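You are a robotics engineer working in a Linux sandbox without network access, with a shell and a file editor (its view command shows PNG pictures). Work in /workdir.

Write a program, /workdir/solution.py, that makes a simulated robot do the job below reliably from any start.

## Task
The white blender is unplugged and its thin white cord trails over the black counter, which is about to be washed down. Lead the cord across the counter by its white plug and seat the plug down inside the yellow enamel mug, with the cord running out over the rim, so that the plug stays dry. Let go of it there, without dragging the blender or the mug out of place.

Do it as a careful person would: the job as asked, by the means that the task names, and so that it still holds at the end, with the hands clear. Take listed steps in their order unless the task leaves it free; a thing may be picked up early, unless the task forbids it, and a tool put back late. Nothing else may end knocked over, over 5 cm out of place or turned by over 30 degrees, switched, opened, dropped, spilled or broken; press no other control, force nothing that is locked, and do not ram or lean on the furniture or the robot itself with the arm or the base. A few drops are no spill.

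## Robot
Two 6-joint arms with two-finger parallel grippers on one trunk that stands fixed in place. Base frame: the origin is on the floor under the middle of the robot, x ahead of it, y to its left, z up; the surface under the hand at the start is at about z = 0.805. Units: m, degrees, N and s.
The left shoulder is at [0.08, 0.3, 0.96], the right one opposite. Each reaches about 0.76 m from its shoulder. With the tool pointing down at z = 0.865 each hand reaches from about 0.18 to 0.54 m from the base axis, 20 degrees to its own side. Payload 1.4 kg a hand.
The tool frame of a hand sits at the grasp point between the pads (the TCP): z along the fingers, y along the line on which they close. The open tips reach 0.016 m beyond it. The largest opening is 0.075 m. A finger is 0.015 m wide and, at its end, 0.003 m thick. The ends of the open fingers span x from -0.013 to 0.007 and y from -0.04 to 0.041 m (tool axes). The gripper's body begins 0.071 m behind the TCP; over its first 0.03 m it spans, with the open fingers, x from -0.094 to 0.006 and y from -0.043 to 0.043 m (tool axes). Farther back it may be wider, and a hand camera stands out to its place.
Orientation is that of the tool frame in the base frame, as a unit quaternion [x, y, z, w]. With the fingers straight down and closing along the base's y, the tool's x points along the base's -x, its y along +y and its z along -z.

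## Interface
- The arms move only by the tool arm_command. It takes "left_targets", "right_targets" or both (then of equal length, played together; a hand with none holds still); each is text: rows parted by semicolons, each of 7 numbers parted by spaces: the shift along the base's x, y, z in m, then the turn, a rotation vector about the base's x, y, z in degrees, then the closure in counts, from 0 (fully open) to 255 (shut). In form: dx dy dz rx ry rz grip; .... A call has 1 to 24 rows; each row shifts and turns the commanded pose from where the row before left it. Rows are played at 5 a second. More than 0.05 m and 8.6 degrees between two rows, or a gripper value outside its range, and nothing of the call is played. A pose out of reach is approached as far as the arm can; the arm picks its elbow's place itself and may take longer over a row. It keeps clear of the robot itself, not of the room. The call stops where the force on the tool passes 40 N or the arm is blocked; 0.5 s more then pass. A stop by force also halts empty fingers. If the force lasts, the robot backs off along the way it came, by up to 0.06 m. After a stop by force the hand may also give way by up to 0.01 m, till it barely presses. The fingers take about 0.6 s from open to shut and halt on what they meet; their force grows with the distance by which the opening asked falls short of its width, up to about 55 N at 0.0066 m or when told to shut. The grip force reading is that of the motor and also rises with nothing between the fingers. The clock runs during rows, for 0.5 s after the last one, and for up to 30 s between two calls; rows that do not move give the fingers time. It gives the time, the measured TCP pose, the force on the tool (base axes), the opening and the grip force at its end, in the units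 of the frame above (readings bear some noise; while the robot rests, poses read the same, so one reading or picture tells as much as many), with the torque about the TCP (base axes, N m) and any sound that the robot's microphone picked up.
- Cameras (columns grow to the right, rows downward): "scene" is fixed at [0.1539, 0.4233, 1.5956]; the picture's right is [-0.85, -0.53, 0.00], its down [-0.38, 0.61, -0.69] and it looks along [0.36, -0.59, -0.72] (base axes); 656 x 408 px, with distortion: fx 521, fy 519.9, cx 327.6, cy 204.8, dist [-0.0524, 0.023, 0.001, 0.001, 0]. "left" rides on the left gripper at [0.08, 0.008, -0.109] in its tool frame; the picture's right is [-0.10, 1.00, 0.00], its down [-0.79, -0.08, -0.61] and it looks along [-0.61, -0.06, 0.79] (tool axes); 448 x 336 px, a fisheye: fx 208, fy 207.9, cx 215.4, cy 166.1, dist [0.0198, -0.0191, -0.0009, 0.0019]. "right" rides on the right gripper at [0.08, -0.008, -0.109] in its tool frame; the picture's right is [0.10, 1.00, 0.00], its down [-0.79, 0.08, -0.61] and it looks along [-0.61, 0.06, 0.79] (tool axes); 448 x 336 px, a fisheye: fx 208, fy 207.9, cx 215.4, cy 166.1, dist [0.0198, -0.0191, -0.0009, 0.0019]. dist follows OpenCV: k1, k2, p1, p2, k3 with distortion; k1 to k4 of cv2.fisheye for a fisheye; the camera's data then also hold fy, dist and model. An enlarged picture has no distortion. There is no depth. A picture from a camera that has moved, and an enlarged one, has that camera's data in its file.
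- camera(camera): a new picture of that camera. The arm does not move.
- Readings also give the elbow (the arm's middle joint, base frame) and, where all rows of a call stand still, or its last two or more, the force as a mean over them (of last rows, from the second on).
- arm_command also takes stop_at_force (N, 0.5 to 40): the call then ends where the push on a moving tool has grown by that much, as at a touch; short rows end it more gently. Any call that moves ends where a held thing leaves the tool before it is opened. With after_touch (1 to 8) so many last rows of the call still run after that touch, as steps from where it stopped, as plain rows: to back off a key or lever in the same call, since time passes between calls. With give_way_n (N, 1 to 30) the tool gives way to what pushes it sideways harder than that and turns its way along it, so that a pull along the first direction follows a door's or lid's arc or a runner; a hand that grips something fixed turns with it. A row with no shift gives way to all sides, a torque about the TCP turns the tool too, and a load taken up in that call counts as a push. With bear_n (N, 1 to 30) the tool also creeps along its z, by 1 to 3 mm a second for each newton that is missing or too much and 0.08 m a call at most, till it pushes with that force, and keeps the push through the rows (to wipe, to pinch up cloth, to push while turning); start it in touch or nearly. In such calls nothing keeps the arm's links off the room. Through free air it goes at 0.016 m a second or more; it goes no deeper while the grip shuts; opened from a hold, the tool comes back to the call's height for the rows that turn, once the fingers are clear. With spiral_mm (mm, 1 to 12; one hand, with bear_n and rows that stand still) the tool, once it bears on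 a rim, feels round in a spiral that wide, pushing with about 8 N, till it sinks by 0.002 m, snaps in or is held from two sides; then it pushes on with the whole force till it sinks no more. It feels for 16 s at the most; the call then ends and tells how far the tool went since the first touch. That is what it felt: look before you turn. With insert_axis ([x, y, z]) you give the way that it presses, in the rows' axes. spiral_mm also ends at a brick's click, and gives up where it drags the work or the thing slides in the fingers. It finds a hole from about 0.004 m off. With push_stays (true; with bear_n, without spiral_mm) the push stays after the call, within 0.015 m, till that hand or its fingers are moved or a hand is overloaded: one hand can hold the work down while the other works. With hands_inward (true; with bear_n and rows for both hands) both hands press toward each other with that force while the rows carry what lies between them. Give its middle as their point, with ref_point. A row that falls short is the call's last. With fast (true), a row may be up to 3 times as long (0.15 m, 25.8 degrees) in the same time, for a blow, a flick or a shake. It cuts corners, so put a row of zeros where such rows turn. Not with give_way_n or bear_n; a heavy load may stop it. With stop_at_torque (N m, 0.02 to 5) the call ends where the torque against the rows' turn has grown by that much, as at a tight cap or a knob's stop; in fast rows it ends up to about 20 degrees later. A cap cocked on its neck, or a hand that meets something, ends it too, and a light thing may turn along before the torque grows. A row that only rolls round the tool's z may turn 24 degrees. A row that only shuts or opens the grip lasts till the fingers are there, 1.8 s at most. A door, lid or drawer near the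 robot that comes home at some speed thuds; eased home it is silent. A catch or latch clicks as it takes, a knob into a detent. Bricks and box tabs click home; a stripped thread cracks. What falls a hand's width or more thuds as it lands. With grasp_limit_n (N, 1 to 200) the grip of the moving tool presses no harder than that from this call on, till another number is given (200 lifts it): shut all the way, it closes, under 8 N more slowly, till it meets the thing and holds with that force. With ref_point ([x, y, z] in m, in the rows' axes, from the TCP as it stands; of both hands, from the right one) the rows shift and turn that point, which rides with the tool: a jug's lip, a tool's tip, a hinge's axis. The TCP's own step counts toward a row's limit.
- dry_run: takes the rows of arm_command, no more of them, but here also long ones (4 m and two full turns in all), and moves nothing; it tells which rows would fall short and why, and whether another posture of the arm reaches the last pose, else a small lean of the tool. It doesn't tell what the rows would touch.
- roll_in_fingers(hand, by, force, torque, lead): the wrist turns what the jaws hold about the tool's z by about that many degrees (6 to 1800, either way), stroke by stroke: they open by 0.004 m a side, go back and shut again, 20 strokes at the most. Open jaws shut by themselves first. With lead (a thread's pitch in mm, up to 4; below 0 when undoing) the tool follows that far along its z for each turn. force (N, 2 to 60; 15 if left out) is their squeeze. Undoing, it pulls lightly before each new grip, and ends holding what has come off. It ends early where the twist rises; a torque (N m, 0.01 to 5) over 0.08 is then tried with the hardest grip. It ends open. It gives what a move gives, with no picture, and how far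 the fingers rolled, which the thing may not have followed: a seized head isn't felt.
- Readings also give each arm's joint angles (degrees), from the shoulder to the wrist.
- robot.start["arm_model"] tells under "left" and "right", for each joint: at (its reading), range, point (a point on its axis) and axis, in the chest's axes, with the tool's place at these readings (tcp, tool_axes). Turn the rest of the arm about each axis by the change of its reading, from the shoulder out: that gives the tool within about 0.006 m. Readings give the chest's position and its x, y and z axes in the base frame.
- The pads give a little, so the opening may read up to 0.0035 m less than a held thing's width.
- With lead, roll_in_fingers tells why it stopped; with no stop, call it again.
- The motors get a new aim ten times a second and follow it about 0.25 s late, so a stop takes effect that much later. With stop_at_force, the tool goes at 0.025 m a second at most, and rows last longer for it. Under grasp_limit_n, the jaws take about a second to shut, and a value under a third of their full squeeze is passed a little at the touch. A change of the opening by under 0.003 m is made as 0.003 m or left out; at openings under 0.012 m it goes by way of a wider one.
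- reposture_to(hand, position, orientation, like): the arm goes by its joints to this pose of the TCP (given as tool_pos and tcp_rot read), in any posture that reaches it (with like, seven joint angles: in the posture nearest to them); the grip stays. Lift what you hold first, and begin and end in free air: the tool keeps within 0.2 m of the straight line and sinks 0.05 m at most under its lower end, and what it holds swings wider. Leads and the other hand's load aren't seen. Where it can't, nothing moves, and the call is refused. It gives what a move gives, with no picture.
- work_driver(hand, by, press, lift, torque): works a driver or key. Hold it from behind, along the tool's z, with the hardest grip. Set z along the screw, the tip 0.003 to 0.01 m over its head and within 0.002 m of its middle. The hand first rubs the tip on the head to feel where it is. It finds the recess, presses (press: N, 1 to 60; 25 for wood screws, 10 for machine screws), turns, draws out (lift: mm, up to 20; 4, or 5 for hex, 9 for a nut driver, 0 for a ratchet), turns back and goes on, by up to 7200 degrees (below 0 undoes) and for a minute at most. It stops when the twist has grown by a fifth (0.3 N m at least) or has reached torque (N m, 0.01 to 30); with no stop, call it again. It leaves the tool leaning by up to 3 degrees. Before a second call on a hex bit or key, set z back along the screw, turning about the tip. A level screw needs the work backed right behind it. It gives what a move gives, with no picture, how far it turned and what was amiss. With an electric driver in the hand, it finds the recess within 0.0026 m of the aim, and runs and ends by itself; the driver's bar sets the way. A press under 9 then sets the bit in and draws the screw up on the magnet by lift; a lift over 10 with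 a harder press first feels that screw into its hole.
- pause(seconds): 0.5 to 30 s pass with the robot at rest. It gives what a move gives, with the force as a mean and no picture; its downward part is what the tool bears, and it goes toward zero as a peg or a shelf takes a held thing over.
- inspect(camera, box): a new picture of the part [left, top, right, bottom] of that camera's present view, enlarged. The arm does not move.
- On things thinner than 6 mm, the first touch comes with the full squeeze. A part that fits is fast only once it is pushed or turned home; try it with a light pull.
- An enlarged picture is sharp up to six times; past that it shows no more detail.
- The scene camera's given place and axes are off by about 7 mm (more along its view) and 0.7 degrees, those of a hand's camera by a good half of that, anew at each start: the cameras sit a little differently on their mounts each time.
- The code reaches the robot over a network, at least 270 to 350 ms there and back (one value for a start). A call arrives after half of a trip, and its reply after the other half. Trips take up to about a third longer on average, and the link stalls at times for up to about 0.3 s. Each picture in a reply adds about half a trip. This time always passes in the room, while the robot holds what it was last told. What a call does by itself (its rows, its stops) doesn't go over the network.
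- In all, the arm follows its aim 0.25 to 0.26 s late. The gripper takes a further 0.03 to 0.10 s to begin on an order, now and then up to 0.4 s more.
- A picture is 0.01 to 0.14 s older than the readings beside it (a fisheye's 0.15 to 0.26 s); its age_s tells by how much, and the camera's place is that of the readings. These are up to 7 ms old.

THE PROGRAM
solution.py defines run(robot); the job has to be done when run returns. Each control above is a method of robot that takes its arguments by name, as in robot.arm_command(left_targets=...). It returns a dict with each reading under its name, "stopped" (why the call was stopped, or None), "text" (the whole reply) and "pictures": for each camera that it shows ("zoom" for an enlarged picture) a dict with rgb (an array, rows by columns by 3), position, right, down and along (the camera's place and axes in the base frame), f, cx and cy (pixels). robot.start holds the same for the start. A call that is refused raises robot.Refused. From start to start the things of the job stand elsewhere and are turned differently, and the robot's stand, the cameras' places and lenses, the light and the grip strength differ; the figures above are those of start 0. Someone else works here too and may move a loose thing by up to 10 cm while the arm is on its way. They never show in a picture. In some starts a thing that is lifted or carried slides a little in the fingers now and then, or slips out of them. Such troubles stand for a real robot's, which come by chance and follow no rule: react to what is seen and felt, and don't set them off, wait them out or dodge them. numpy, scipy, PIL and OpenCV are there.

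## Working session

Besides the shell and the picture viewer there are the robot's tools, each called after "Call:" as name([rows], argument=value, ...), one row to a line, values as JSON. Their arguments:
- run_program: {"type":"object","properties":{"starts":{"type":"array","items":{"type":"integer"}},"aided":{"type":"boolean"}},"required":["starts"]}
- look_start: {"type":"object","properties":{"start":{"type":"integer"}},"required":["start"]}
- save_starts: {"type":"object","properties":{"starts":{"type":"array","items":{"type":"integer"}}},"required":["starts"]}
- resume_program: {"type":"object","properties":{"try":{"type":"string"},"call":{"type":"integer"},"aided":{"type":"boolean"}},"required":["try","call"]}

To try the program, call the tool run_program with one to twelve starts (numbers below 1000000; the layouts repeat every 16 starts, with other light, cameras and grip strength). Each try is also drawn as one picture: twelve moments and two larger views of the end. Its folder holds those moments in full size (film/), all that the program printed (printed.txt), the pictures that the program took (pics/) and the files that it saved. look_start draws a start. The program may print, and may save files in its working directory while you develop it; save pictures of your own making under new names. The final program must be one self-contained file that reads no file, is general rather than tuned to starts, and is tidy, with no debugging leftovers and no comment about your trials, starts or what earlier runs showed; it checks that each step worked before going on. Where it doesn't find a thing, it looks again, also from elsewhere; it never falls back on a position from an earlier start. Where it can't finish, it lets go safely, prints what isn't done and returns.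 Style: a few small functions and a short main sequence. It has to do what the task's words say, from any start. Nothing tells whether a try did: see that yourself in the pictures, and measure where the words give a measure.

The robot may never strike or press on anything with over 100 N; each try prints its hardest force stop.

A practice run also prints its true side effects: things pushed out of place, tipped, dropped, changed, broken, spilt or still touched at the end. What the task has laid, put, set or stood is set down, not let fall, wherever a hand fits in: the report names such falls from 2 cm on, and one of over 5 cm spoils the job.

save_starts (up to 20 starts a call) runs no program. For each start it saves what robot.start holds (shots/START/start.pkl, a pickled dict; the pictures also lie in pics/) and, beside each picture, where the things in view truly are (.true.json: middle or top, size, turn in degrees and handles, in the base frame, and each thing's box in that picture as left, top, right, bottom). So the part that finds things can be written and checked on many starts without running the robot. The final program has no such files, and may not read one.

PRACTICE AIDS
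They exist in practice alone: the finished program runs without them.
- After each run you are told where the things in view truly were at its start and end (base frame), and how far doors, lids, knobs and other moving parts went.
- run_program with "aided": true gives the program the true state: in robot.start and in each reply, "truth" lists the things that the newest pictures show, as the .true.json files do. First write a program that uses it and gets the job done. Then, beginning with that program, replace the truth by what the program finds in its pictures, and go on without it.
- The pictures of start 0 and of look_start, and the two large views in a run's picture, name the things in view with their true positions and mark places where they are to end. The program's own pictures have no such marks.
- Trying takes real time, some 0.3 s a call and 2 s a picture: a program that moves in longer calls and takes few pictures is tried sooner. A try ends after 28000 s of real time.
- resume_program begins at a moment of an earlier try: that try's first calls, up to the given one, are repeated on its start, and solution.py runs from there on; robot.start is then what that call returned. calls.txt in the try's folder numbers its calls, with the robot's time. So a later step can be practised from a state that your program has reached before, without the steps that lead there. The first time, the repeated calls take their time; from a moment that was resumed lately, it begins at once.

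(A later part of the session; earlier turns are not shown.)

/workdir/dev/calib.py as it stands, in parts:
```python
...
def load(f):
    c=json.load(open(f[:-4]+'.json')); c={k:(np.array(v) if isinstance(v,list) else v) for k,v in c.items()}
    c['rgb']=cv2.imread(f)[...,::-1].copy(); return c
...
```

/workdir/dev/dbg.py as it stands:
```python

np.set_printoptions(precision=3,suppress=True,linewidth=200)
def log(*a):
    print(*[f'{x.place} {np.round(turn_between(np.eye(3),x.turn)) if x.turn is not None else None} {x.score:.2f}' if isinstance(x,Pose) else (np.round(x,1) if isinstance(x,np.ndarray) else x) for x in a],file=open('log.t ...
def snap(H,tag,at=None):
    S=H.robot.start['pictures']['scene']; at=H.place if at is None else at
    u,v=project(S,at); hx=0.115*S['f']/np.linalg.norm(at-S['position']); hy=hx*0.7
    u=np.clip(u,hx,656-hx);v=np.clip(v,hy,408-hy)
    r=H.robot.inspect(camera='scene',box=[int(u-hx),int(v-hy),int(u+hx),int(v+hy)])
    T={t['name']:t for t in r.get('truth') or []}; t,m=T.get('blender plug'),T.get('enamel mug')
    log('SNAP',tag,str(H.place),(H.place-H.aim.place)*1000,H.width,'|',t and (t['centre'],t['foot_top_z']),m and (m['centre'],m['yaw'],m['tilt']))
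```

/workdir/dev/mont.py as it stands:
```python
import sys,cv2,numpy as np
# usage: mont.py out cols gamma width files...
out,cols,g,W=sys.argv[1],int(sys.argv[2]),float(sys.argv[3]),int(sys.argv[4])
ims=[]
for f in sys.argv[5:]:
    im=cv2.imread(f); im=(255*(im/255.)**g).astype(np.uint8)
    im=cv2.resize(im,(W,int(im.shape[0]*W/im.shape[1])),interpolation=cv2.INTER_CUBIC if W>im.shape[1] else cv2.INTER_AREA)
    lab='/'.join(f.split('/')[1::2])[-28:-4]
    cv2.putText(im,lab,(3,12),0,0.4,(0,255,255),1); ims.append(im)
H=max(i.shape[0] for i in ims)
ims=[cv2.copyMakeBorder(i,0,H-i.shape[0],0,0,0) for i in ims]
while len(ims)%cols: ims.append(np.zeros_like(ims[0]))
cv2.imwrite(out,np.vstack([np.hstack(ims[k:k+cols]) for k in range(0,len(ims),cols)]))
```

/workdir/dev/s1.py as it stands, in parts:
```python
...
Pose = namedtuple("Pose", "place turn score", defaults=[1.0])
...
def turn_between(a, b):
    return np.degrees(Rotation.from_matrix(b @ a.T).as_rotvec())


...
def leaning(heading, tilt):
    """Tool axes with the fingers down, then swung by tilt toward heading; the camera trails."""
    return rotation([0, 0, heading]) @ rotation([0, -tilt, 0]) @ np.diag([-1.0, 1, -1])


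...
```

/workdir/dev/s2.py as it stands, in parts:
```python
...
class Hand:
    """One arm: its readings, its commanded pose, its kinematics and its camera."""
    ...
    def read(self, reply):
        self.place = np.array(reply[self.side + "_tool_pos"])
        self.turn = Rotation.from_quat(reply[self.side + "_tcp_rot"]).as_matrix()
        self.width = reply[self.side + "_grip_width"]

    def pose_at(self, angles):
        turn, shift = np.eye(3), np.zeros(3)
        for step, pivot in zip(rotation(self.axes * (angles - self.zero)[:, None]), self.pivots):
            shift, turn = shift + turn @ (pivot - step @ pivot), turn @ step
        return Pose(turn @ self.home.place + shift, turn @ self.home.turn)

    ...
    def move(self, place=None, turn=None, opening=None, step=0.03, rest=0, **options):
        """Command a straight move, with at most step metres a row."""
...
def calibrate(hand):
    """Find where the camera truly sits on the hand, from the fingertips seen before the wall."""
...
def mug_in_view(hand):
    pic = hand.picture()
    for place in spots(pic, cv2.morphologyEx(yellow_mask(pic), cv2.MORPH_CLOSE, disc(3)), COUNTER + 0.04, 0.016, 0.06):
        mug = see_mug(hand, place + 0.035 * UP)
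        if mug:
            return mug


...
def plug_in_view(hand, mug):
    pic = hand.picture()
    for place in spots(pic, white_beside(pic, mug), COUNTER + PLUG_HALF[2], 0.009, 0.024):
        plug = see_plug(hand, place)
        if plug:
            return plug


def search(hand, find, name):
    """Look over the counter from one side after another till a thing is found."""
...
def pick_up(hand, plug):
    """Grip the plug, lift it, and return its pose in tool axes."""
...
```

Call:
run_program(starts=[3,8,12,13], aided=true)

```text
start 3: the program ran to its end; ended at 120 s after 80 calls; force stops 0; side effects: none; picture: runs/012_start3/film.png
truly, at the start (base frame, m): blender plug middle [0.65, -0.053, 0.822], turned 106.0 degrees; enamel mug middle [0.637, 0.114, 0.845], turned 82.0 degrees; slice of bread middle [0.549, -0.47, 0.825]; slice of bread middle [0.549, -0.47, 0.812]; corner cupboard door bolt middle [0.472, 0.31, 0.657], slid to 0.0 (shut 0.0, open 0.03); corner cupboard latch middle [0.47, 0.233, 0.604], turned to -0.0 degrees (shut 0.0, open 90.0); aluminium beaker middle [0.62, -0.585, 0.86], turned -90.0 degrees; sandwich press switch middle [0.729, -0.53, 0.833], turned to -7.0 degrees (shut -7.0, open 7.0); coffee maker switch middle [0.8, 0.314, 0.821], turned to -12.0 degrees (shut -12.0, open 12.0); aluminium beaker middle [0.61, -0.67, 0.86], turned -90.0 degrees
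truly, at the end (base frame, m): blender plug middle [0.629, 0.111, 0.863], turned -137.0 degrees; enamel mug middle [0.638, 0.116, 0.845], turned 79.0 degrees; corner cupboard door bolt middle [0.472, 0.31, 0.657], slid to 0.0 (shut 0.0, open 0.03); slice of bread middle [0.549, -0.47, 0.825]; slice of bread middle [0.549, -0.47, 0.812]; corner cupboard latch middle [0.47, 0.233, 0.604], turned to -0.0 degrees (shut 0.0, open 90.0)
truly, parts that move: corner cupboard door bolt slides from 0 (shut) to 30 (open) mm: 0 at the start, 0 to 0 on the way, 0 at the end; corner cupboard latch turns from 0 (shut) to 90 (open) degrees: -0 at the start, -0 to -0 on the way, -0 at the end; sandwich press switch turns from -7 (shut) to 7 (open) degrees: -7 at the start, -7 to -7 on the way, -7 at the end; coffee maker switch turns from -12 (shut) to 12 (open) degrees: -12 at the start, -12 to -12 on the way, -12 at the end; blender dial turns from 0 (shut) to 100 (open) degrees: 0 at the start, 0 to 0 on the way, 0 at the end; blender rotor turns from 0 (shut) to 360 (open) degrees: 0 at the start, 0 to 0 on the way, 0 at the end; sandwich press plate turns from 0 (shut) to 100 (open) degrees: -0 at the start, -0 to -0 on the way, -0 at the end; coffee maker lid turns from 0 (shut) to 93 (open) degrees: -0 at the start, -0 to -0 on the way, -0 at the end
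Trying again: [0.63 0.1  0.92] is out of reach
Trying again: the plug is not where it was
Trying again: the plug is not where it was
Trying again: [ 0.33 -0.08  0.84] is out of reach
Not done: the plug is not in the mug.

start 8: the program crashed; ended at 79 s after 54 calls; force stops 0; side effects: none; picture: runs/012_start8/film.png
truly, at the start (base frame, m): blender plug middle [0.55, -0.102, 0.822], turned -78.0 degrees; enamel mug middle [0.613, -0.001, 0.845], turned -134.0 degrees; slice of bread middle [0.449, -0.52, 0.825]; corner cupboard door bolt middle [0.372, 0.26, 0.657], slid to 0.0 (shut 0.0, open 0.03); slice of bread middle [0.449, -0.52, 0.812]; corner cupboard latch middle [0.37, 0.183, 0.604], turned to -0.0 degrees (shut 0.0, open 90.0); coffee maker switch middle [0.7, 0.264, 0.821], turned to -12.0 degrees (shut -12.0, open 12.0); aluminium beaker middle [0.52, -0.635, 0.86], turned -90.0 degrees; sandwich press switch middle [0.629, -0.58, 0.833], turned to -7.0 degrees (shut -7.0, open 7.0); coffee carafe middle [0.762, 0.261, 0.904], turned -144.0 degrees; sandwich press plate middle [0.743, -0.47, 0.898], turned to -0.0 degrees (shut 0.0, open 100.0); blender dial middle [0.703, 0.051, 0.872], turned to 0.0 degrees (shut 0.0, open 100.0); sandwich press middle [0.766, -0.47, 0.839], turned -90.0 degrees; aluminium beaker middle [0.51, -0.72, 0.86], turned -90.0 degrees; coffee maker middle [0.81, 0.279, 0.955], turned -82.0 degrees; blender cord middle [0.71, -0.004, 0.831]
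truly, at the end (base frame, m): blender plug middle [0.627, 0.005, 0.833], turned 156.0 degrees; enamel mug middle [0.614, -0.002, 0.845], turned -135.0 degrees; blender dial middle [0.703, 0.051, 0.872], turned to 0.0 degrees (shut 0.0, open 100.0); blender jug middle [0.797, 0.095, 1.079], turned 96.0 degrees; blender rotor middle [0.8, 0.065, 0.987], turned to 0.0 degrees (shut 0.0, open 360.0); blender lid middle [0.8, 0.064, 1.203], turned -81.0 degrees; blender cord middle [0.737, 0.056, 0.835]; blender middle [0.8, 0.065, 0.893], turned -82.0 degrees; coffee carafe middle [0.762, 0.261, 0.904], turned -144.0 degrees; coffee maker lid middle [0.816, 0.28, 1.113], turned to -0.0 degrees (shut 0.0, open 93.0); coffee maker switch middle [0.7, 0.264, 0.821], turned to -12.0 degrees (shut -12.0, open 12.0); corner cupboard door bolt middle [0.372, 0.26, 0.657], slid to 0.0 (shut 0.0, open 0.03); coffee maker middle [0.81, 0.279, 0.955], turned -82.0 degrees; sandwich press cord middle [0.895, -0.262, 0.884]; corner cupboard latch middle [0.37, 0.183, 0.604], turned to -0.0 degrees (shut 0.0, open 90.0)
truly, parts that move: corner cupboard door bolt slides from 0 (shut) to 30 (open) mm: 0 at the start, 0 to 0 on the way, 0 at the end; corner cupboard latch turns from 0 (shut) to 90 (open) degrees: -0 at the start, -0 to -0 on the way, -0 at the end; coffee maker switch turns from -12 (shut) to 12 (open) degrees: -12 at the start, -12 to -12 on the way, -12 at the end; sandwich press switch turns from -7 (shut) to 7 (open) degrees: -7 at the start, -7 to -7 on the way, -7 at the end; sandwich press plate turns from 0 (shut) to 100 (open) degrees: -0 at the start, -0 to -0 on the way, -0 at the end; blender dial turns from 0 (shut) to 100 (open) degrees: 0 at the start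, 0 to 0 on the way, 0 at the end; blender rotor turns from 0 (shut) to 360 (open) degrees: 0 at the start, 0 to 0 on the way, 0 at the end; coffee maker lid turns from 0 (shut) to 93 (open) degrees: -0 at the start, -0 to -0 on the way, -0 at the end
Traceback (most recent call last):
  File "solution.py", line 592, in run
    if plug_is_in(hand, mug):
       ~~~~~~~~~~^^^^^^^^^^^
  File "solution.py", line 559, in plug_is_in
    snap(hand, 'end', mug.place)
                      ^^^^^^^^^
AttributeError: 'NoneType' object has no attribute 'place'

start 12: the program crashed; ended at 83 s after 57 calls; force stops 0; side effects: none; picture: runs/012_start12/film.png
truly, at the start (base frame, m): blender plug middle [0.55, -0.053, 0.822], turned 95.0 degrees; enamel mug middle [0.461, 0.229, 0.845], turned -158.0 degrees; slice of bread middle [0.449, -0.47, 0.825]; slice of bread middle [0.449, -0.47, 0.812]; corner cupboard door bolt middle [0.372, 0.31, 0.657], slid to 0.0 (shut 0.0, open 0.03); corner cupboard latch middle [0.37, 0.233, 0.604], turned to -0.0 degrees (shut 0.0, open 90.0); aluminium beaker middle [0.52, -0.585, 0.86], turned -90.0 degrees; coffee maker switch middle [0.7, 0.314, 0.821], turned to -12.0 degrees (shut -12.0, open 12.0); sandwich press switch middle [0.629, -0.53, 0.833], turned to -7.0 degrees (shut -7.0, open 7.0); blender dial middle [0.703, 0.101, 0.872], turned to 0.0 degrees (shut 0.0, open 100.0); sandwich press plate middle [0.743, -0.42, 0.898], turned to -0.0 degrees (shut 0.0, open 100.0); coffee carafe middle [0.762, 0.311, 0.904], turned -144.0 degrees; aluminium beaker middle [0.51, -0.67, 0.86], turned -90.0 degrees; sandwich press middle [0.766, -0.42, 0.839], turned -90.0 degrees; coffee maker middle [0.81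, 0.329, 0.955], turned -82.0 degrees; blender middle [0.8, 0.115, 0.893], turned -82.0 degrees
truly, at the end (base frame, m): blender plug middle [0.472, 0.249, 0.853], turned -147.0 degrees; enamel mug middle [0.458, 0.231, 0.845], turned -160.0 degrees; blender dial middle [0.703, 0.101, 0.872], turned to 0.0 degrees (shut 0.0, open 100.0); coffee maker switch middle [0.7, 0.314, 0.821], turned to -12.0 degrees (shut -12.0, open 12.0); blender cord middle [0.692, 0.055, 0.824]; corner cupboard door bolt middle [0.372, 0.31, 0.657], slid to 0.0 (shut 0.0, open 0.03); blender jug middle [0.797, 0.145, 1.079], turned 96.0 degrees; coffee carafe middle [0.762, 0.311, 0.904], turned -144.0 degrees; blender rotor middle [0.8, 0.115, 0.987], turned to 0.0 degrees (shut 0.0, open 360.0); coffee maker lid middle [0.816, 0.33, 1.113], turned to -0.0 degrees (shut 0.0, open 93.0); blender middle [0.8, 0.115, 0.893], turned -82.0 degrees; blender lid middle [0.8, 0.114, 1.203], turned -81.0 degrees; coffee maker middle [0.81, 0.329, 0.955], turned -82.0 degrees; corner cupboard latch middle [0.37, 0.233, 0.604], turned to -0.0 degrees (shut 0.0, open 90.0)
truly, parts that move: corner cupboard door bolt slides from 0 (shut) to 30 (open) mm: 0 at the start, 0 to 0 on the way, 0 at the end; corner cupboard latch turns from 0 (shut) to 90 (open) degrees: -0 at the start, -0 to -0 on the way, -0 at the end; coffee maker switch turns from -12 (shut) to 12 (open) degrees: -12 at the start, -12 to -12 on the way, -12 at the end; sandwich press switch turns from -7 (shut) to 7 (open) degrees: -7 at the start, -7 to -7 on the way, -7 at the end; blender dial turns from 0 (shut) to 100 (open) degrees: 0 at the start, 0 to 0 on the way, 0 at the end; sandwich press plate turns from 0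 (shut) to 100 (open) degrees: -0 at the start, -0 to -0 on the way, -0 at the end; blender rotor turns from 0 (shut) to 360 (open) degrees: 0 at the start, 0 to 0 on the way, 0 at the end; coffee maker lid turns from 0 (shut) to 93 (open) degrees: -0 at the start, -0 to -0 on the way, -0 at the end
Traceback (most recent call last):
  File "solution.py", line 592, in run
    if plug_is_in(hand, mug):
       ~~~~~~~~~~^^^^^^^^^^^
  File "solution.py", line 559, in plug_is_in
    snap(hand, 'end', mug.place)
                      ^^^^^^^^^
AttributeError: 'NoneType' object has no attribute 'place'

start 13: the program crashed; ended at 80 s after 53 calls; force stops 0; side effects: none; picture: runs/012_start13/film.png
truly, at the start (base frame, m): blender plug middle [0.65, -0.153, 0.822], turned 81.0 degrees; enamel mug middle [0.682, -0.041, 0.845], turned -26.0 degrees; corner cupboard door bolt middle [0.472, 0.21, 0.657], slid to 0.0 (shut 0.0, open 0.03); slice of bread middle [0.549, -0.57, 0.825]; slice of bread middle [0.549, -0.57, 0.812]; corner cupboard latch middle [0.47, 0.133, 0.604], turned to -0.0 degrees (shut 0.0, open 90.0); coffee maker switch middle [0.8, 0.214, 0.821], turned to -12.0 degrees (shut -12.0, open 12.0); aluminium beaker middle [0.62, -0.685, 0.86], turned -90.0 degrees
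truly, at the end (base frame, m): blender plug middle [0.658, -0.021, 0.844], turned -161.0 degrees; enamel mug middle [0.681, -0.041, 0.845], turned -28.0 degrees; blender dial middle [0.803, 0.001, 0.872], turned to 0.0 degrees (shut 0.0, open 100.0); blender jug middle [0.897, 0.045, 1.079], turned 96.0 degrees; blender rotor middle [0.9, 0.015, 0.987], turned to 0.0 degrees (shut 0.0, open 360.0); blender lid middle [0.9, 0.014, 1.203], turned -81.0 degrees; blender middle [0.9, 0.015, 0.893], turned -82.0 degrees; blender cord middle [0.887, -0.143, 0.827]; coffee carafe middle [0.862, 0.211, 0.904], turned -144.0 degrees; coffee maker switch middle [0.8, 0.214, 0.821], turned to -12.0 degrees (shut -12.0, open 12.0); coffee maker lid middle [0.916, 0.23, 1.113], turned to -0.0 degrees (shut 0.0, open 93.0); corner cupboard door bolt middle [0.472, 0.21, 0.657], slid to 0.0 (shut 0.0, open 0.03); coffee maker middle [0.91, 0.229, 0.955], turned -82.0 degrees
truly, parts that move: corner cupboard door bolt slides from 0 (shut) to 30 (open) mm: 0 at the start, 0 to 0 on the way, 0 at the end; corner cupboard latch turns from 0 (shut) to 90 (open) degrees: -0 at the start, -0 to -0 on the way, -0 at the end; coffee maker switch turns from -12 (shut) to 12 (open) degrees: -12 at the start, -12 to -12 on the way, -12 at the end; blender dial turns from 0 (shut) to 100 (open) degrees: 0 at the start, 0 to 0 on the way, 0 at the end; blender rotor turns from 0 (shut) to 360 (open) degrees: 0 at the start, 0 to 0 on the way, 0 at the end; sandwich press plate turns from 0 (shut) to 100 (open) degrees: -0 at the start, -0 to -0 on the way, -0 at the end; coffee maker lid turns from 0 (shut) to 93 (open) degrees: -0 at the start, -0 to -0 on the way, -0 at the end
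Traceback (most recent call last):
  File "solution.py", line 592, in run
    if plug_is_in(hand, mug):
       ~~~~~~~~~~^^^^^^^^^^^
  File "solution.py", line 559, in plug_is_in
    snap(hand, 'end', mug.place)
                      ^^^^^^^^^
AttributeError: 'NoneType' object has no attribute 'place'
```

```bash
cd /workdir; for s in 3 8 12 13; do echo == $s; head -32 runs/012_start$s/log.txt | cut -c1-190; done; cat > dev/v.py <<'E'
import glob,json,os,sys
# usage: v.py cols scene|hand run:idx,idx ...
out=[]
for a in sys.argv[3:]:
    r,_,ix=a.partition(':')
    fs=sorted(glob.glob(f'runs/{r}/pics/*zoom.png'))
    fs=[f for f in fs if (json.load(open(f[:-4]+'.json'))['position'][2]>1.28)==(sys.argv[2]=='scene')]
    out+=[fs[int(i)] for i in ix.split(',') if -len(fs)<=int(i)<len(fs)] if ix else fs
os.system(f'python3 dev/mont.py viz/a.png {sys.argv[1]} 0.65 {1500//int(sys.argv[1])} '+' '.join(out))
E
python3 dev/v.py 5 scene 012_start3:0,1,2,2 012_start8 012_start12 012_start13
```

```text
== 3
cal [ 5.6 -1.6 -0.5]
mug [0.625 0.107 0.893] [ 1. -2. -0.] 0.90
plug [ 0.653 -0.049  0.826] [ 0. -3.  2.] 0.78
plug [ 0.653 -0.062  0.826] [-1. -2.  1.] 0.87
plug [ 0.653 -0.062  0.825] [-1.  0.  2.] 0.62
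at [ 5.1  2.4 15.5] 45
shut 0.0231
plug [ 0.645 -0.063  0.882] [-0. -6.  3.] 0.48
plug [ 0.601 -0.066  0.949] [-1. -3. 11.] 0.19
mug [0.633 0.101 0.895] [ 1. -4. -0.] 0.94
plug [0.585 0.074 0.953] [  5. -10.  34.] 0.65
held [19.9 -0.5 -1.1] slid [-0.1  0.2 -4.9] [-0.7 -0.9  1.3] 0.0231
spot [7.5 3.  4. ]
mug [0.637 0.097 0.894] [-0. -3. -0.] 0.95
again [ 3.4 -3.8 -0.7]
SNAP over [0.641 0.101 0.945] [-3.4 -2.8 -6.4] 0.0231 | ([0.632, 0.104, 0.918], [0.894, 0.943]) ([0.637, 0.114, 0.845], 82.0, 0)
SNAP down [0.644 0.101 0.9  ] [-2.3 -0.9  2.6] 0.0231 | ([0.634, 0.105, 0.873], [0.849, 0.898]) ([0.637, 0.114, 0.845], 82.0, 0)
SNAP open [0.605 0.074 0.948] [-0.4 -0.3 -9.6] 0.0341 | ([0.629, 0.111, 0.863], [0.832, 0.895]) ([0.638, 0.116, 0.845], 79.0, 0)
mug [0.634 0.102 0.894] [ 1. -3.  0.] 0.95
mug [0.626 0.106 0.893] [ 1. -2. -0.] 0.90
plug [ 0.455 -0.048  0.78 ] [-106.  126.  -25.] 0.21
plug [ 0.452 -0.     0.781] [127. 114.  32.] 0.26
plug [ 0.438 -0.105  0.833] [-36.  -1.  85.] 0.64
plug [ 0.442 -0.143  0.894] [-19.   3.  91.] 0.49
mug [0.626 0.106 0.893] [ 1. -2.  0.] 0.83
plug [ 0.435 -0.085  0.824] [16. 12. 13.] 0.33
plug [ 0.434 -0.145  0.843] [  5. -39. -90.] 0.62
plug [ 0.409 -0.111  0.869] [ 15. -43. -74.] 0.32
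mug [0.624 0.107 0.894] [ 1. -2.  0.] 0.81
plug [ 0.608 -0.445  0.822] None 0.00
plug [ 0.344 -0.075  0.82 ] [-10. 169.  -5.] 0.59
== 8
cal [-12.4   0.3   7.1]
mug [0.621 0.003 0.876] [2. 1. 0.] 0.83
plug [ 0.542 -0.114  0.811] [ 1.  2. -4.] 0.87
plug [ 0.548 -0.116  0.818] [ 0.  1. -5.] 0.84
plug [ 0.55  -0.114  0.821] [ 0.  0. -4.] 0.77
at [-2.4 -1.5 -7.2] 15
shut 0.0234
plug [ 0.543 -0.116  0.875] [ 1.  1. -4.] 0.79
held [12.7 -1.  10.2] slid [-0.  -1.5 -0.8] [-0.1  1.   0.2] 0.0234
plug [ 0.524 -0.117  0.947] [ 1. -5. -4.] 0.75
held [12.9 -0.9 10.1] slid [ 0.2  0.1 -0.1] [ 0.1  0.3 -0.2] 0.0234
mug [0.621 0.012 0.881] [ 3.  2. -0.] 0.94
plug [ 0.584 -0.02   0.941] [ 28. -31.  38.] 0.22
spot [ 2.6 -0.9  4. ]
mug [0.626 0.014 0.878] [2. 4. 0.] 0.95
again [ 4.7  1.8 -3.5]
SNAP over [0.633 0.012 0.93 ] [ 0.4 -4.6 -0.2] 0.0234 | ([0.63, 0.021, 0.923], [0.898, 0.948]) ([0.613, -0.001, 0.845], -134.0, 0)
SNAP down [0.629 0.013 0.882] [ 1.1 -4.6  4. ] 0.0234 | ([0.626, 0.021, 0.876], [0.851, 0.901]) ([0.613, -0.001, 0.845], -134.0, 0)
SNAP open [ 0.59  -0.007  0.939] [ 4.3 -1.2 -2.6] 0.0346 | ([0.628, 0.005, 0.833], [0.806, 0.859]) ([0.614, -0.002, 0.845], -135.0, 0)
mug [0.621 0.009 0.882] [ 2.  1. -0.] 0.93
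SNAP push [0.616 0.006 0.872] [ 1.6 -0.5 10.3] 0.0 | ([0.628, 0.005, 0.833], [0.806, 0.859]) ([0.614, -0.002, 0.845], -135.0, 0)
mug [0.621 0.009 0.882] None 0.00
== 12
cal [-2.8 -1.7  4.9]
mug [0.494 0.225 0.881] [1. 2. 0.] 0.89
plug [ 0.546 -0.072  0.811] [-0.  2. -5.] 0.85
plug [ 0.549 -0.067  0.819] [-1.  1. -5.] 0.89
plug [ 0.548 -0.067  0.825] [-1. -1. -4.] 0.66
at [ -3.7  -1.5 -15.3] 18
shut 0.0242
plug [ 0.538 -0.071  0.872] [-1. -1. -3.] 0.75
held [12.9 -1.2  5.1] slid [ 4.  -2.3  3.9] [-0.2 -0.6 -0.6] 0.0235
plug [ 0.521 -0.069  0.947] [-1. -8. -3.] 0.59
held [13.  -0.9  5.1] slid [0.1 0.3 0. ] [0.4 0.5 0.3] 0.0235
mug [0.475 0.231 0.885] [2. 3. 0.] 0.62
plug [0.455 0.181 0.95 ] [ 19. -43.  51.] 0.32
spot [4.3 2.2 4. ]
mug [0.474 0.237 0.883] [2. 5. 0.] 0.74
again [-1.3  5.3 -2. ]
SNAP over [0.483 0.238 0.931] [-9.  -8.1 -7.1] 0.0233 | ([0.473, 0.241, 0.918], [0.893, 0.943]) ([0.461, 0.229, 0.845], -158.0, 0)
SNAP down [0.478 0.239 0.886] [-9.5 -5.7  0.3] 0.0233 | ([0.468, 0.242, 0.873], [0.848, 0.899]) ([0.461, 0.229, 0.845], -158.0, 0)
SNAP open [0.451 0.203 0.941] [-8.1 -3.4 -7.2] 0.0343 | ([0.473, 0.249, 0.853], [0.823, 0.883]) ([0.459, 0.231, 0.845], -159.0, 0)
mug [0.472 0.229 0.886] [3. 2. 0.] 0.67
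SNAP push [0.469 0.225 0.88 ] [-6.   0.6 15. ] 0.0 | ([0.474, 0.25, 0.851], [0.821, 0.882]) ([0.459, 0.231, 0.845], -160.0, 0)
mug [0.58  0.978 1.001] [15.  0. -0.] 0.70
== 13
cal [-4.4  0.7  3.4]
mug [ 0.665 -0.025  0.897] [ 0. -3.  0.] 0.87
plug [ 0.663 -0.151  0.828] [-0. -5.  2.] 0.74
plug [ 0.655 -0.163  0.825] [-1. -3.  0.] 0.92
plug [ 0.653 -0.162  0.824] [-1. -2.  1.] 0.63
at [ 0.8 -0.1 -0.1] 39
shut 0.0231
plug [ 0.641 -0.165  0.858] [-1. -2.  0.] 0.70
held [19.1 -0.5  3.7] slid [ 1.7 -0.6 -1.3] [-0.1 -2.1  0.6] 0.0231
plug [ 0.625 -0.165  0.94 ] [  1. -12.   3.] 0.38
mug [ 0.667 -0.03   0.894] [-0. -4.  0.] 0.91
plug [ 0.619 -0.049  0.949] [ 12. -22.  29.] 0.22
spot [7.2 0.6 4. ]
mug [ 0.665 -0.034  0.895] [ 0. -5.  0.] 0.95
again [-1.9 -4.5  1.3]
SNAP over [ 0.668 -0.035  0.945] [-4.  -0.5 -4. ] 0.0231 | ([0.664, -0.029, 0.918], [0.894, 0.943]) ([0.682, -0.041, 0.845], -26.0, 0)
SNAP down [ 0.673 -0.034  0.9  ] [-1.8  1.   1.7] 0.0231 | ([0.668, -0.029, 0.874], [0.849, 0.898]) ([0.682, -0.041, 0.845], -26.0, 0)
SNAP open [ 0.631 -0.053  0.955] [ 1.1  1.2 -3.7] 0.0343 | ([0.658, -0.021, 0.844], [0.814, 0.875]) ([0.681, -0.041, 0.845], -28.0, 0)
mug [ 0.67  -0.028  0.903] [ 1. -5.  0.] 0.94
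SNAP push [ 0.664 -0.031  0.892] [ 0.7  0.1 10.7] 0.0 | ([0.658, -0.021, 0.844], [0.814, 0.875]) ([0.681, -0.041, 0.845], -28.0, 0)
mug [ 0.67  -0.028  0.903] None 0.00
```

View /workdir/viz/a.png

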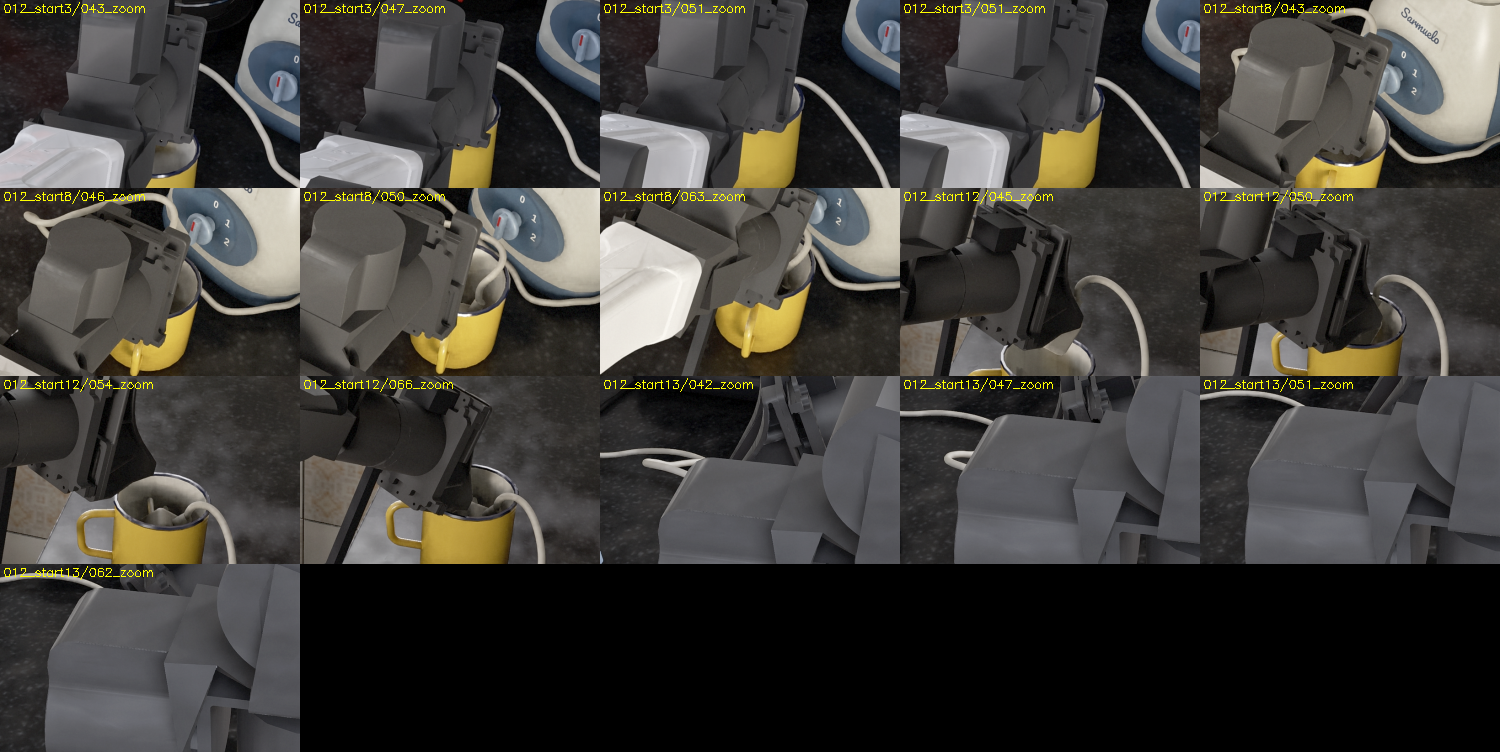

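```bash
cd /workdir; sed -n 1,26p runs/012_start12/calls.txt | tr '\n' ';'; echo; sed -n 1,26p runs/012_start3/calls.txt | tr '\n' ';'; python3 dev/v.py 6 hand 012_start3:3,4,5,6,7,8 012_start12:3,4,5,7,8,9 012_start12:10,11 012_start8:7,8,10,11 012_start13:5,6,8,10,11 012_start3:10
```

```text
1 1.3 s arm_command;2 2.3 s arm_command;3 6.0 s arm_command;4 6.3 s inspect;5 9.2 s arm_command;6 9.5 s camera;7 10.0 s inspect;8 11.2 s arm_command;9 11.5 s camera;10 12.0 s inspect;11 14.6 s arm_command;12 15.8 s arm_command;13 16.1 s inspect;14 18.6 s arm_command;15 19.8 s arm_command;16 21.0 s arm_command;17 22.2 s arm_command;18 23.2 s arm_command;19 23.5 s inspect;20 24.9 s arm_command;21 26.3 s arm_command;22 27.7 s arm_command;23 29.1 s arm_command;24 30.5 s arm_command;25 34.3 s arm_command;26 37.1 s arm_command;
1 1.4 s arm_command;2 2.5 s arm_command;3 6.0 s arm_command;4 6.5 s inspect;5 9.3 s arm_command;6 9.7 s camera;7 10.3 s inspect;8 11.7 s arm_command;9 12.2 s camera;10 12.8 s inspect;11 15.9 s arm_command;12 17.4 s arm_command;13 17.8 s inspect;14 20.4 s arm_command;15 20.8 s inspect;16 22.4 s arm_command;17 23.8 s arm_command;18 25.1 s arm_command;19 26.4 s arm_command;20 27.7 s arm_command;21 31.1 s arm_command;22 33.9 s arm_command;23 34.3 s inspect;24 36.9 s arm_command;25 37.3 s inspect;26 40.0 s arm_command;
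```

View /workdir/viz/a.png

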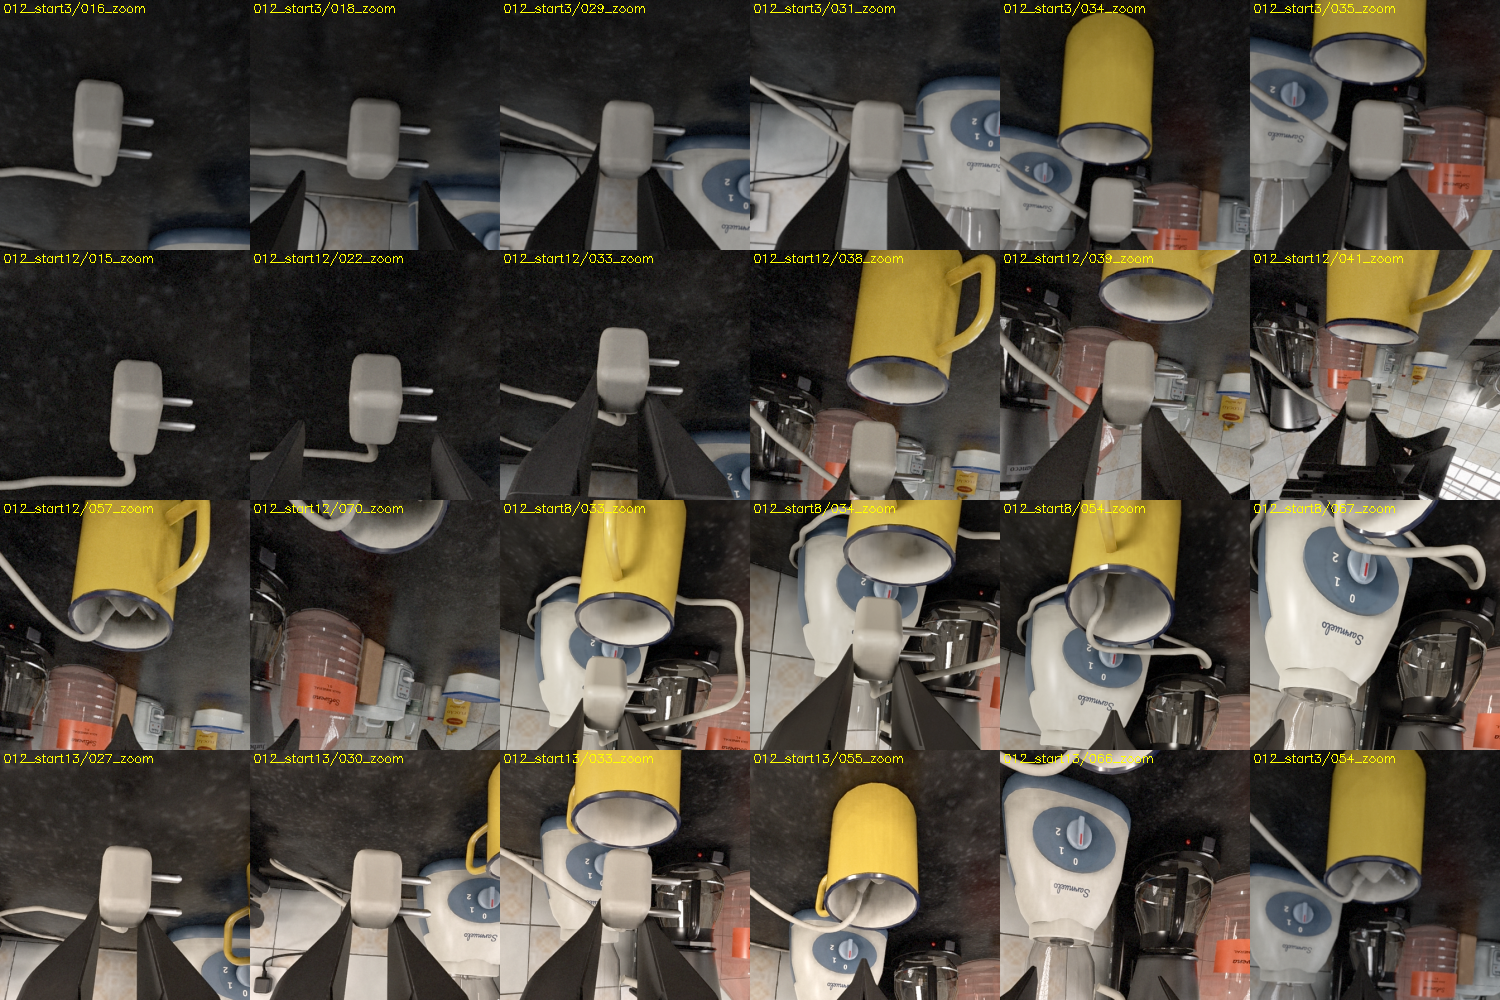

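```bash
cd /workdir; cat > dev/x1.py <<'E'

_move=Hand.move
def mv(self,*a,**k):
    p0=self.place.copy(); a0=self.aim.place.copy()
    try: _move(self,*a,**k)
    finally: log('  mv daim',(self.aim.place-a0)*1000,'dplace',(self.place-p0)*1000,'off',(self.place-self.aim.place)*1000,'rot',turn_between(self.aim.turn,self.turn))
Hand.move=mv
_pic=Hand.picture
def pc(self,*a,**k):
    r=self.robot.pause(seconds=0.5); p=self.place.copy(); self.read(r); log('  creep',(self.place-p)*1000)
    return _pic(self,*a,**k)
Hand.picture=pc
def run(robot):
    hand=Hand(robot,'right'); calibrate(hand)
    mug = search(hand, lambda: mug_in_view(hand), "mug")
    plug = search(hand, lambda: plug_in_view(hand, mug), "plug")
    held = pick_up(hand, plug)
E
cat dev/s1.py dev/dbg.py dev/s2.py dev/x1.py > solution.py
```

```text
(no output)
```

Call:
run_program(starts=[12,3], aided=true)

```text
start 12: the program crashed; ended at 42 s after 29 calls; force stops 0; side effects: none; picture: runs/013_start12/film.png
truly, at the start (base frame, m): blender plug middle [0.55, -0.053, 0.822], turned 95.0 degrees; enamel mug middle [0.461, 0.229, 0.845], turned -158.0 degrees; slice of bread middle [0.449, -0.47, 0.825]; slice of bread middle [0.449, -0.47, 0.812]; corner cupboard door bolt middle [0.372, 0.31, 0.657], slid to 0.0 (shut 0.0, open 0.03); corner cupboard latch middle [0.37, 0.233, 0.604], turned to -0.0 degrees (shut 0.0, open 90.0); aluminium beaker middle [0.52, -0.585, 0.86], turned -90.0 degrees; coffee maker switch middle [0.7, 0.314, 0.821], turned to -12.0 degrees (shut -12.0, open 12.0); sandwich press switch middle [0.629, -0.53, 0.833], turned to -7.0 degrees (shut -7.0, open 7.0); blender dial middle [0.703, 0.101, 0.872], turned to 0.0 degrees (shut 0.0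, open 100.0); sandwich press plate middle [0.743, -0.42, 0.898], turned to -0.0 degrees (shut 0.0, open 100.0); coffee carafe middle [0.762, 0.311, 0.904], turned -144.0 degrees; aluminium beaker middle [0.51, -0.67, 0.86], turned -90.0 degrees; sandwich press middle [0.766, -0.42, 0.839], turned -90.0 degrees; coffee maker middle [0.81, 0.329, 0.955], turned -82.0 degrees; blender middle [0.8, 0.115, 0.893], turned -82.0 degrees
truly, at the end (base frame, m): blender plug middle [0.536, -0.065, 0.822], turned 99.0 degrees; enamel mug middle [0.461, 0.229, 0.845], turned -158.0 degrees; blender dial middle [0.703, 0.101, 0.872], turned to 0.0 degrees (shut 0.0, open 100.0); corner cupboard door bolt middle [0.372, 0.31, 0.657], slid to 0.0 (shut 0.0, open 0.03); blender cord middle [0.788, -0.108, 0.813]; corner cupboard latch middle [0.37, 0.233, 0.604], turned to -0.0 degrees (shut 0.0, open 90.0); blender middle [0.8, 0.115, 0.893], turned -82.0 degrees; coffee maker switch middle [0.7, 0.314, 0.821], turned to -12.0 degrees (shut -12.0, open 12.0); blender rotor middle [0.8, 0.115, 0.987], turned to 0.0 degrees (shut 0.0, open 360.0); blender jug middle [0.797, 0.145, 1.079], turned 96.0 degrees; sandwich press cord middle [0.895, -0.212, 0.884]; coffee carafe middle [0.762, 0.311, 0.904], turned -144.0 degrees; sandwich press plate middle [0.743, -0.42, 0.898], turned to -0.0 degrees (shut 0.0, open 100.0); sandwich press middle [0.766, -0.42, 0.839], turned -90.0 degrees; blender lid middle [0.8, 0.114, 1.203], turned -81.0 degrees; coffee maker middle [0.81, 0.329, 0.955], turned -82.0 degrees
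truly, parts that move: corner cupboard door bolt slides from 0 (shut) to 30 (open) mm: 0 at the start, 0 to 0 on the way, 0 at the end; corner cupboard latch turns from 0 (shut) to 90 (open) degrees: -0 at the start, -0 to -0 on the way, -0 at the end; coffee maker switch turns from -12 (shut) to 12 (open) degrees: -12 at the start, -12 to -12 on the way, -12 at the end; sandwich press switch turns from -7 (shut) to 7 (open) degrees: -7 at the start, -7 to -7 on the way, -7 at the end; blender dial turns from 0 (shut) to 100 (open) degrees: 0 at the start, 0 to 0 on the way, 0 at the end; sandwich press plate turns from 0 (shut) to 100 (open) degrees: -0 at the start, -0 to -0 on the way, -0 at the end; blender rotor turns from 0 (shut) to 360 (open) degrees: 0 at the start, 0 to 0 on the way, 0 at the end
Traceback (most recent call last):
  File "solution.py", line 615, in run
    held = pick_up(hand, plug)
  File "solution.py", line 471, in pick_up
    hand.move(hand.aim.place + [-0.006, 0, 0.055], step=0.006)
    ~~~~~~~~~^^^^^^^^^^^^^^^^^^^^^^^^^^^^^^^^^^^^^^^^^^^^^^^^^
  File "solution.py", line 603, in mv
    try: _move(self,*a,**k)
         ~~~~~^^^^^^^^^^^^^
  File "solution.py", line 348, in move
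    raise Trouble(reply["stopped"])
<run_path>.Trouble: stopped in row 9 (right hand): the held thing left the tool; the commanded pose is now the measured one

start 3: the program crashed; ended at 39 s after 27 calls; force stops 0; side effects: blender plug is still touched; picture: runs/013_start3/film.png
truly, at the start (base frame, m): blender plug middle [0.65, -0.053, 0.822], turned 106.0 degrees; enamel mug middle [0.637, 0.114, 0.845], turned 82.0 degrees; slice of bread middle [0.549, -0.47, 0.825]; slice of bread middle [0.549, -0.47, 0.812]; corner cupboard door bolt middle [0.472, 0.31, 0.657], slid to 0.0 (shut 0.0, open 0.03); corner cupboard latch middle [0.47, 0.233, 0.604], turned to -0.0 degrees (shut 0.0, open 90.0); aluminium beaker middle [0.62, -0.585, 0.86], turned -90.0 degrees; sandwich press switch middle [0.729, -0.53, 0.833], turned to -7.0 degrees (shut -7.0, open 7.0); coffee maker switch middle [0.8, 0.314, 0.821], turned to -12.0 degrees (shut -12.0, open 12.0); aluminium beaker middle [0.61, -0.67, 0.86], turned -90.0 degrees
truly, at the end (base frame, m): blender plug middle [0.646, -0.063, 0.825], turned -80.0 degrees; enamel mug middle [0.637, 0.114, 0.845], turned 82.0 degrees; blender dial middle [0.803, 0.101, 0.872], turned to 0.0 degrees (shut 0.0, open 100.0); blender cord middle [0.89, -0.108, 0.814]; corner cupboard door bolt middle [0.472, 0.31, 0.657], slid to 0.0 (shut 0.0, open 0.03); corner cupboard latch middle [0.47, 0.233, 0.604], turned to -0.0 degrees (shut 0.0, open 90.0); blender middle [0.9, 0.115, 0.893], turned -82.0 degrees; blender rotor middle [0.9, 0.115, 0.987], turned to 0.0 degrees (shut 0.0, open 360.0); sandwich press cord middle [0.995, -0.212, 0.884]; blender jug middle [0.897, 0.145, 1.079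], turned 96.0 degrees; coffee maker switch middle [0.8, 0.314, 0.821], turned to -12.0 degrees (shut -12.0, open 12.0); sandwich press plate middle [0.843, -0.42, 0.898], turned to -0.0 degrees (shut 0.0, open 100.0); sandwich press middle [0.866, -0.42, 0.839], turned -90.0 degrees; slice of bread middle [0.549, -0.47, 0.825]; slice of bread middle [0.549, -0.47, 0.812]; coffee carafe middle [0.862, 0.311, 0.904], turned -144.0 degrees
truly, parts that move: corner cupboard door bolt slides from 0 (shut) to 30 (open) mm: 0 at the start, 0 to 0 on the way, 0 at the end; corner cupboard latch turns from 0 (shut) to 90 (open) degrees: -0 at the start, -0 to -0 on the way, -0 at the end; sandwich press switch turns from -7 (shut) to 7 (open) degrees: -7 at the start, -7 to -7 on the way, -7 at the end; coffee maker switch turns from -12 (shut) to 12 (open) degrees: -12 at the start, -12 to -12 on the way, -12 at the end; blender dial turns from 0 (shut) to 100 (open) degrees: 0 at the start, 0 to 0 on the way, 0 at the end; blender rotor turns from 0 (shut) to 360 (open) degrees: 0 at the start, 0 to 0 on the way, 0 at the end; sandwich press plate turns from 0 (shut) to 100 (open) degrees: -0 at the start, -0 to -0 on the way, -0 at the end
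Traceback (most recent call last):
  File "solution.py", line 615, in run
    held = pick_up(hand, plug)
  File "solution.py", line 469, in pick_up
    raise Trouble("the fingers did not close on the plug's block")
<run_path>.Trouble: the fingers did not close on the plug's block
```

```bash
cd /workdir; tail -n +12 runs/013_start12/log.txt; echo; tail -n +12 runs/013_start3/log.txt
```

```text
  mv daim [ 76.5  50.  -60. ] dplace [ 75.8  50.7 -57.9] off [ 0.3 -1.1  4.5] rot [ 0.2 -0.1  0.5]
  mv daim [ 19.9  -1.7 -55. ] dplace [ 19.5   0.7 -53.7] off [-0.1  1.4  5.8] rot [ 0.1 -0.3 -0. ]
  creep [0.1 0.  0.2]
plug [ 0.549 -0.067  0.819] [-1.  0. -5.] 0.88
  mv daim [ 22.9   2.8 -73.1] dplace [ 19.3   2.2 -64.2] off [-3.5  0.7 14.9] rot [ 0.2 -1.3 -0. ]
  mv daim [ 3.   0.5 -7.6] dplace [ 2.2 -0.1 -6.6] off [-4.4  0.1 15.8] rot [ 0.2 -1.3 -0. ]
  mv daim [ 1.2  0.6 -1.9] dplace [ 0.6  0.  -1.7] off [-4.9 -0.5 16.1] rot [ 0.  -1.3 -0. ]
  creep [0. 0. 0.]
plug [ 0.549 -0.065  0.825] [-1. -1. -5.] 0.68
  mv daim [-0.4  2.2 -7.9] dplace [ -2.2   1.4 -25.2] off [-6.7 -1.3 -1.2] rot [-0.2  0.7  0. ]
  mv daim [ 1.5  0.7 14.7] dplace [ 5.4  1.9 32. ] off [-2.9 -0.1 16.2] rot [ 0.4 -1.1 -0.2]
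  mv daim [ -3.1  -1.  -12.5] dplace [ -7.2  -2.7 -28.4] off [-7.  -1.8  0.3] rot [-0.2  0.7  0. ]
  mv daim [ 3.1  1.3 11.6] dplace [ 9.6  3.8 31.2] off [-0.5  0.6 19.9] rot [ 0.7 -1.8 -0.1]
  mv daim [ -5.1  -1.9 -14.9] dplace [ -9.8  -3.5 -32.6] off [-5.2 -1.   2.2] rot [-0.1  0.5  0.1]
at [ -3.8  -1.3 -15.1] 18
  mv daim [0. 0. 0.] dplace [ 0.8 -0.1  3.7] off [-4.4 -1.1  5.9] rot [0.1 0.  0.1]
shut 0.0244
  mv daim [-6.1 -1.7 64. ] dplace [-1.7 -0.6 58.1] off [0. 0. 0.] rot [0. 0. 0.]

  mv daim [183.5  70.  -60. ] dplace [181.5  70.  -59.6] off [-2.  -2.4  1.7] rot [0.  0.5 0.2]
  mv daim [ 20.    0.6 -55. ] dplace [ 21.2   3.1 -51.4] off [-0.7  0.   5.3] rot [ 0.  -0.5  0.1]
  creep [0.4 0.3 1.2]
plug [ 0.653 -0.063  0.825] [-1. -2.  1.] 0.88
  mv daim [ 20.5 -13.3 -67.6] dplace [ 18.  -13.6 -68. ] off [-2.9 -0.   6.1] rot [-0.1  0.1 -0.2]
  mv daim [2.1 0.3 0.3] dplace [3.7 1.2 0.5] off [-1.3  0.9  6.3] rot [ 0.2 -0.3 -0.2]
  creep [ 0.1 -0.1  0. ]
plug [ 0.652 -0.063  0.825] [-2.  1. -0.] 0.63
  mv daim [ -0.8  -0.7 -15.2] dplace [  1.6   0.8 -14.6] off [1.2 2.3 6.9] rot [ 0.3 -0.6  0.3]
  mv daim [-2.1 -1.3 -0.5] dplace [ -3.3  -2.  -11.6] off [-0.   1.6 -4.2] rot [-0.1  0.2  0.2]
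  mv daim [0.7 0.4 9.4] dplace [-1.5 -0.8  6.4] off [-2.3  0.4 -7.2] rot [-0.2  0.6  0.3]
  mv daim [2.  1.1 3.9] dplace [ 5.9  2.9 23.8] off [ 1.6  2.2 12.7] rot [ 0.6 -1.3  0.2]
  mv daim [ -3.   -1.4 -16.3] dplace [ -6.8  -3.  -30.3] off [-2.2  0.6 -1.3] rot [-0.2  0.3  0.2]
at [ -3.3  -1.4 -11.1] 45
  mv daim [0. 0. 0.] dplace [-0.4 -0.5  2.5] off [-2.6  0.1  1.2] rot [0.  0.4 0. ]
shut 0.0411
```

```bash
cd /workdir; cat > dev/x2.py <<'E'

import pickle
def run(robot):
    H=Hand(robot,'right'); rec=[]
    def ik():
        f=lambda a:(lambda p:np.r_[1000*(p.place-H.aim.place),5*turn_between(p.turn,H.aim.turn)])(H.pose_at(a))
        return least_squares(f,H.zero).x
    def go(d,n=1,rest=1,tag=''):
        d=np.array(d)/1000.; rows=[np.r_[d/n,0,0,0]]*n+[np.zeros(6)]*rest
        r=robot.arm_command(right_targets='; '.join(' '.join(f'{x:.5f}' for x in q)+' 0' for q in rows))
        q0=ik(); H.aim=Pose(H.aim.place+d,H.aim.turn); q1=ik(); p0=H.place; H.read(r)
        q=np.array(r['right_joint angles'])[[0,1,3,4,5,6]]
        log(str(np.round(d*1000)),n,rest,'moved',(H.place-p0)*1000,'off',(H.place-H.aim.place)*1000,'dq',(q1-q0)[1:4],'err',(q-q1)[1:4])
    H.move([0.5,-0.15,0.95],leaning(0,18)); H.move([0.55,-0.1,0.92])
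    for d,n,rest in [([0,0,0],1,1),([0,0,-10],1,1),([0,0,-10],1,1),([0,0,-10],1,1),([0,0,10],1,1),([0,0,10],1,1),([0,0,10],1,1),
        ([0,0,-10],5,1),([0,0,-10],5,1),([0,0,-10],5,1),([0,0,10],5,1),([0,0,10],5,1),([0,0,10],5,1),
        ([3,0,0],1,1),([3,0,0],1,1),([3,0,0],1,1),([-3,0,0],1,1),([-3,0,0],1,1),([-3,0,0],1,1),
        ([3,0,0],6,1),([3,0,0],6,1),([3,0,0],6,1),([-3,0,0],6,1),([-3,0,0],6,1),([-3,0,0],6,1),
        ([3,0,-5],1,0),([3,0,-5],1,0),([3,0,-5],1,0),([-3,0,-5],1,0),([-3,0,-5],1,0),([0,0,0],1,10),([0,0,0],1,10)]:
        go(d,n,rest)
E
cat dev/s1.py dev/dbg.py dev/s2.py dev/x2.py > solution.py
```

```text
(no output)
```

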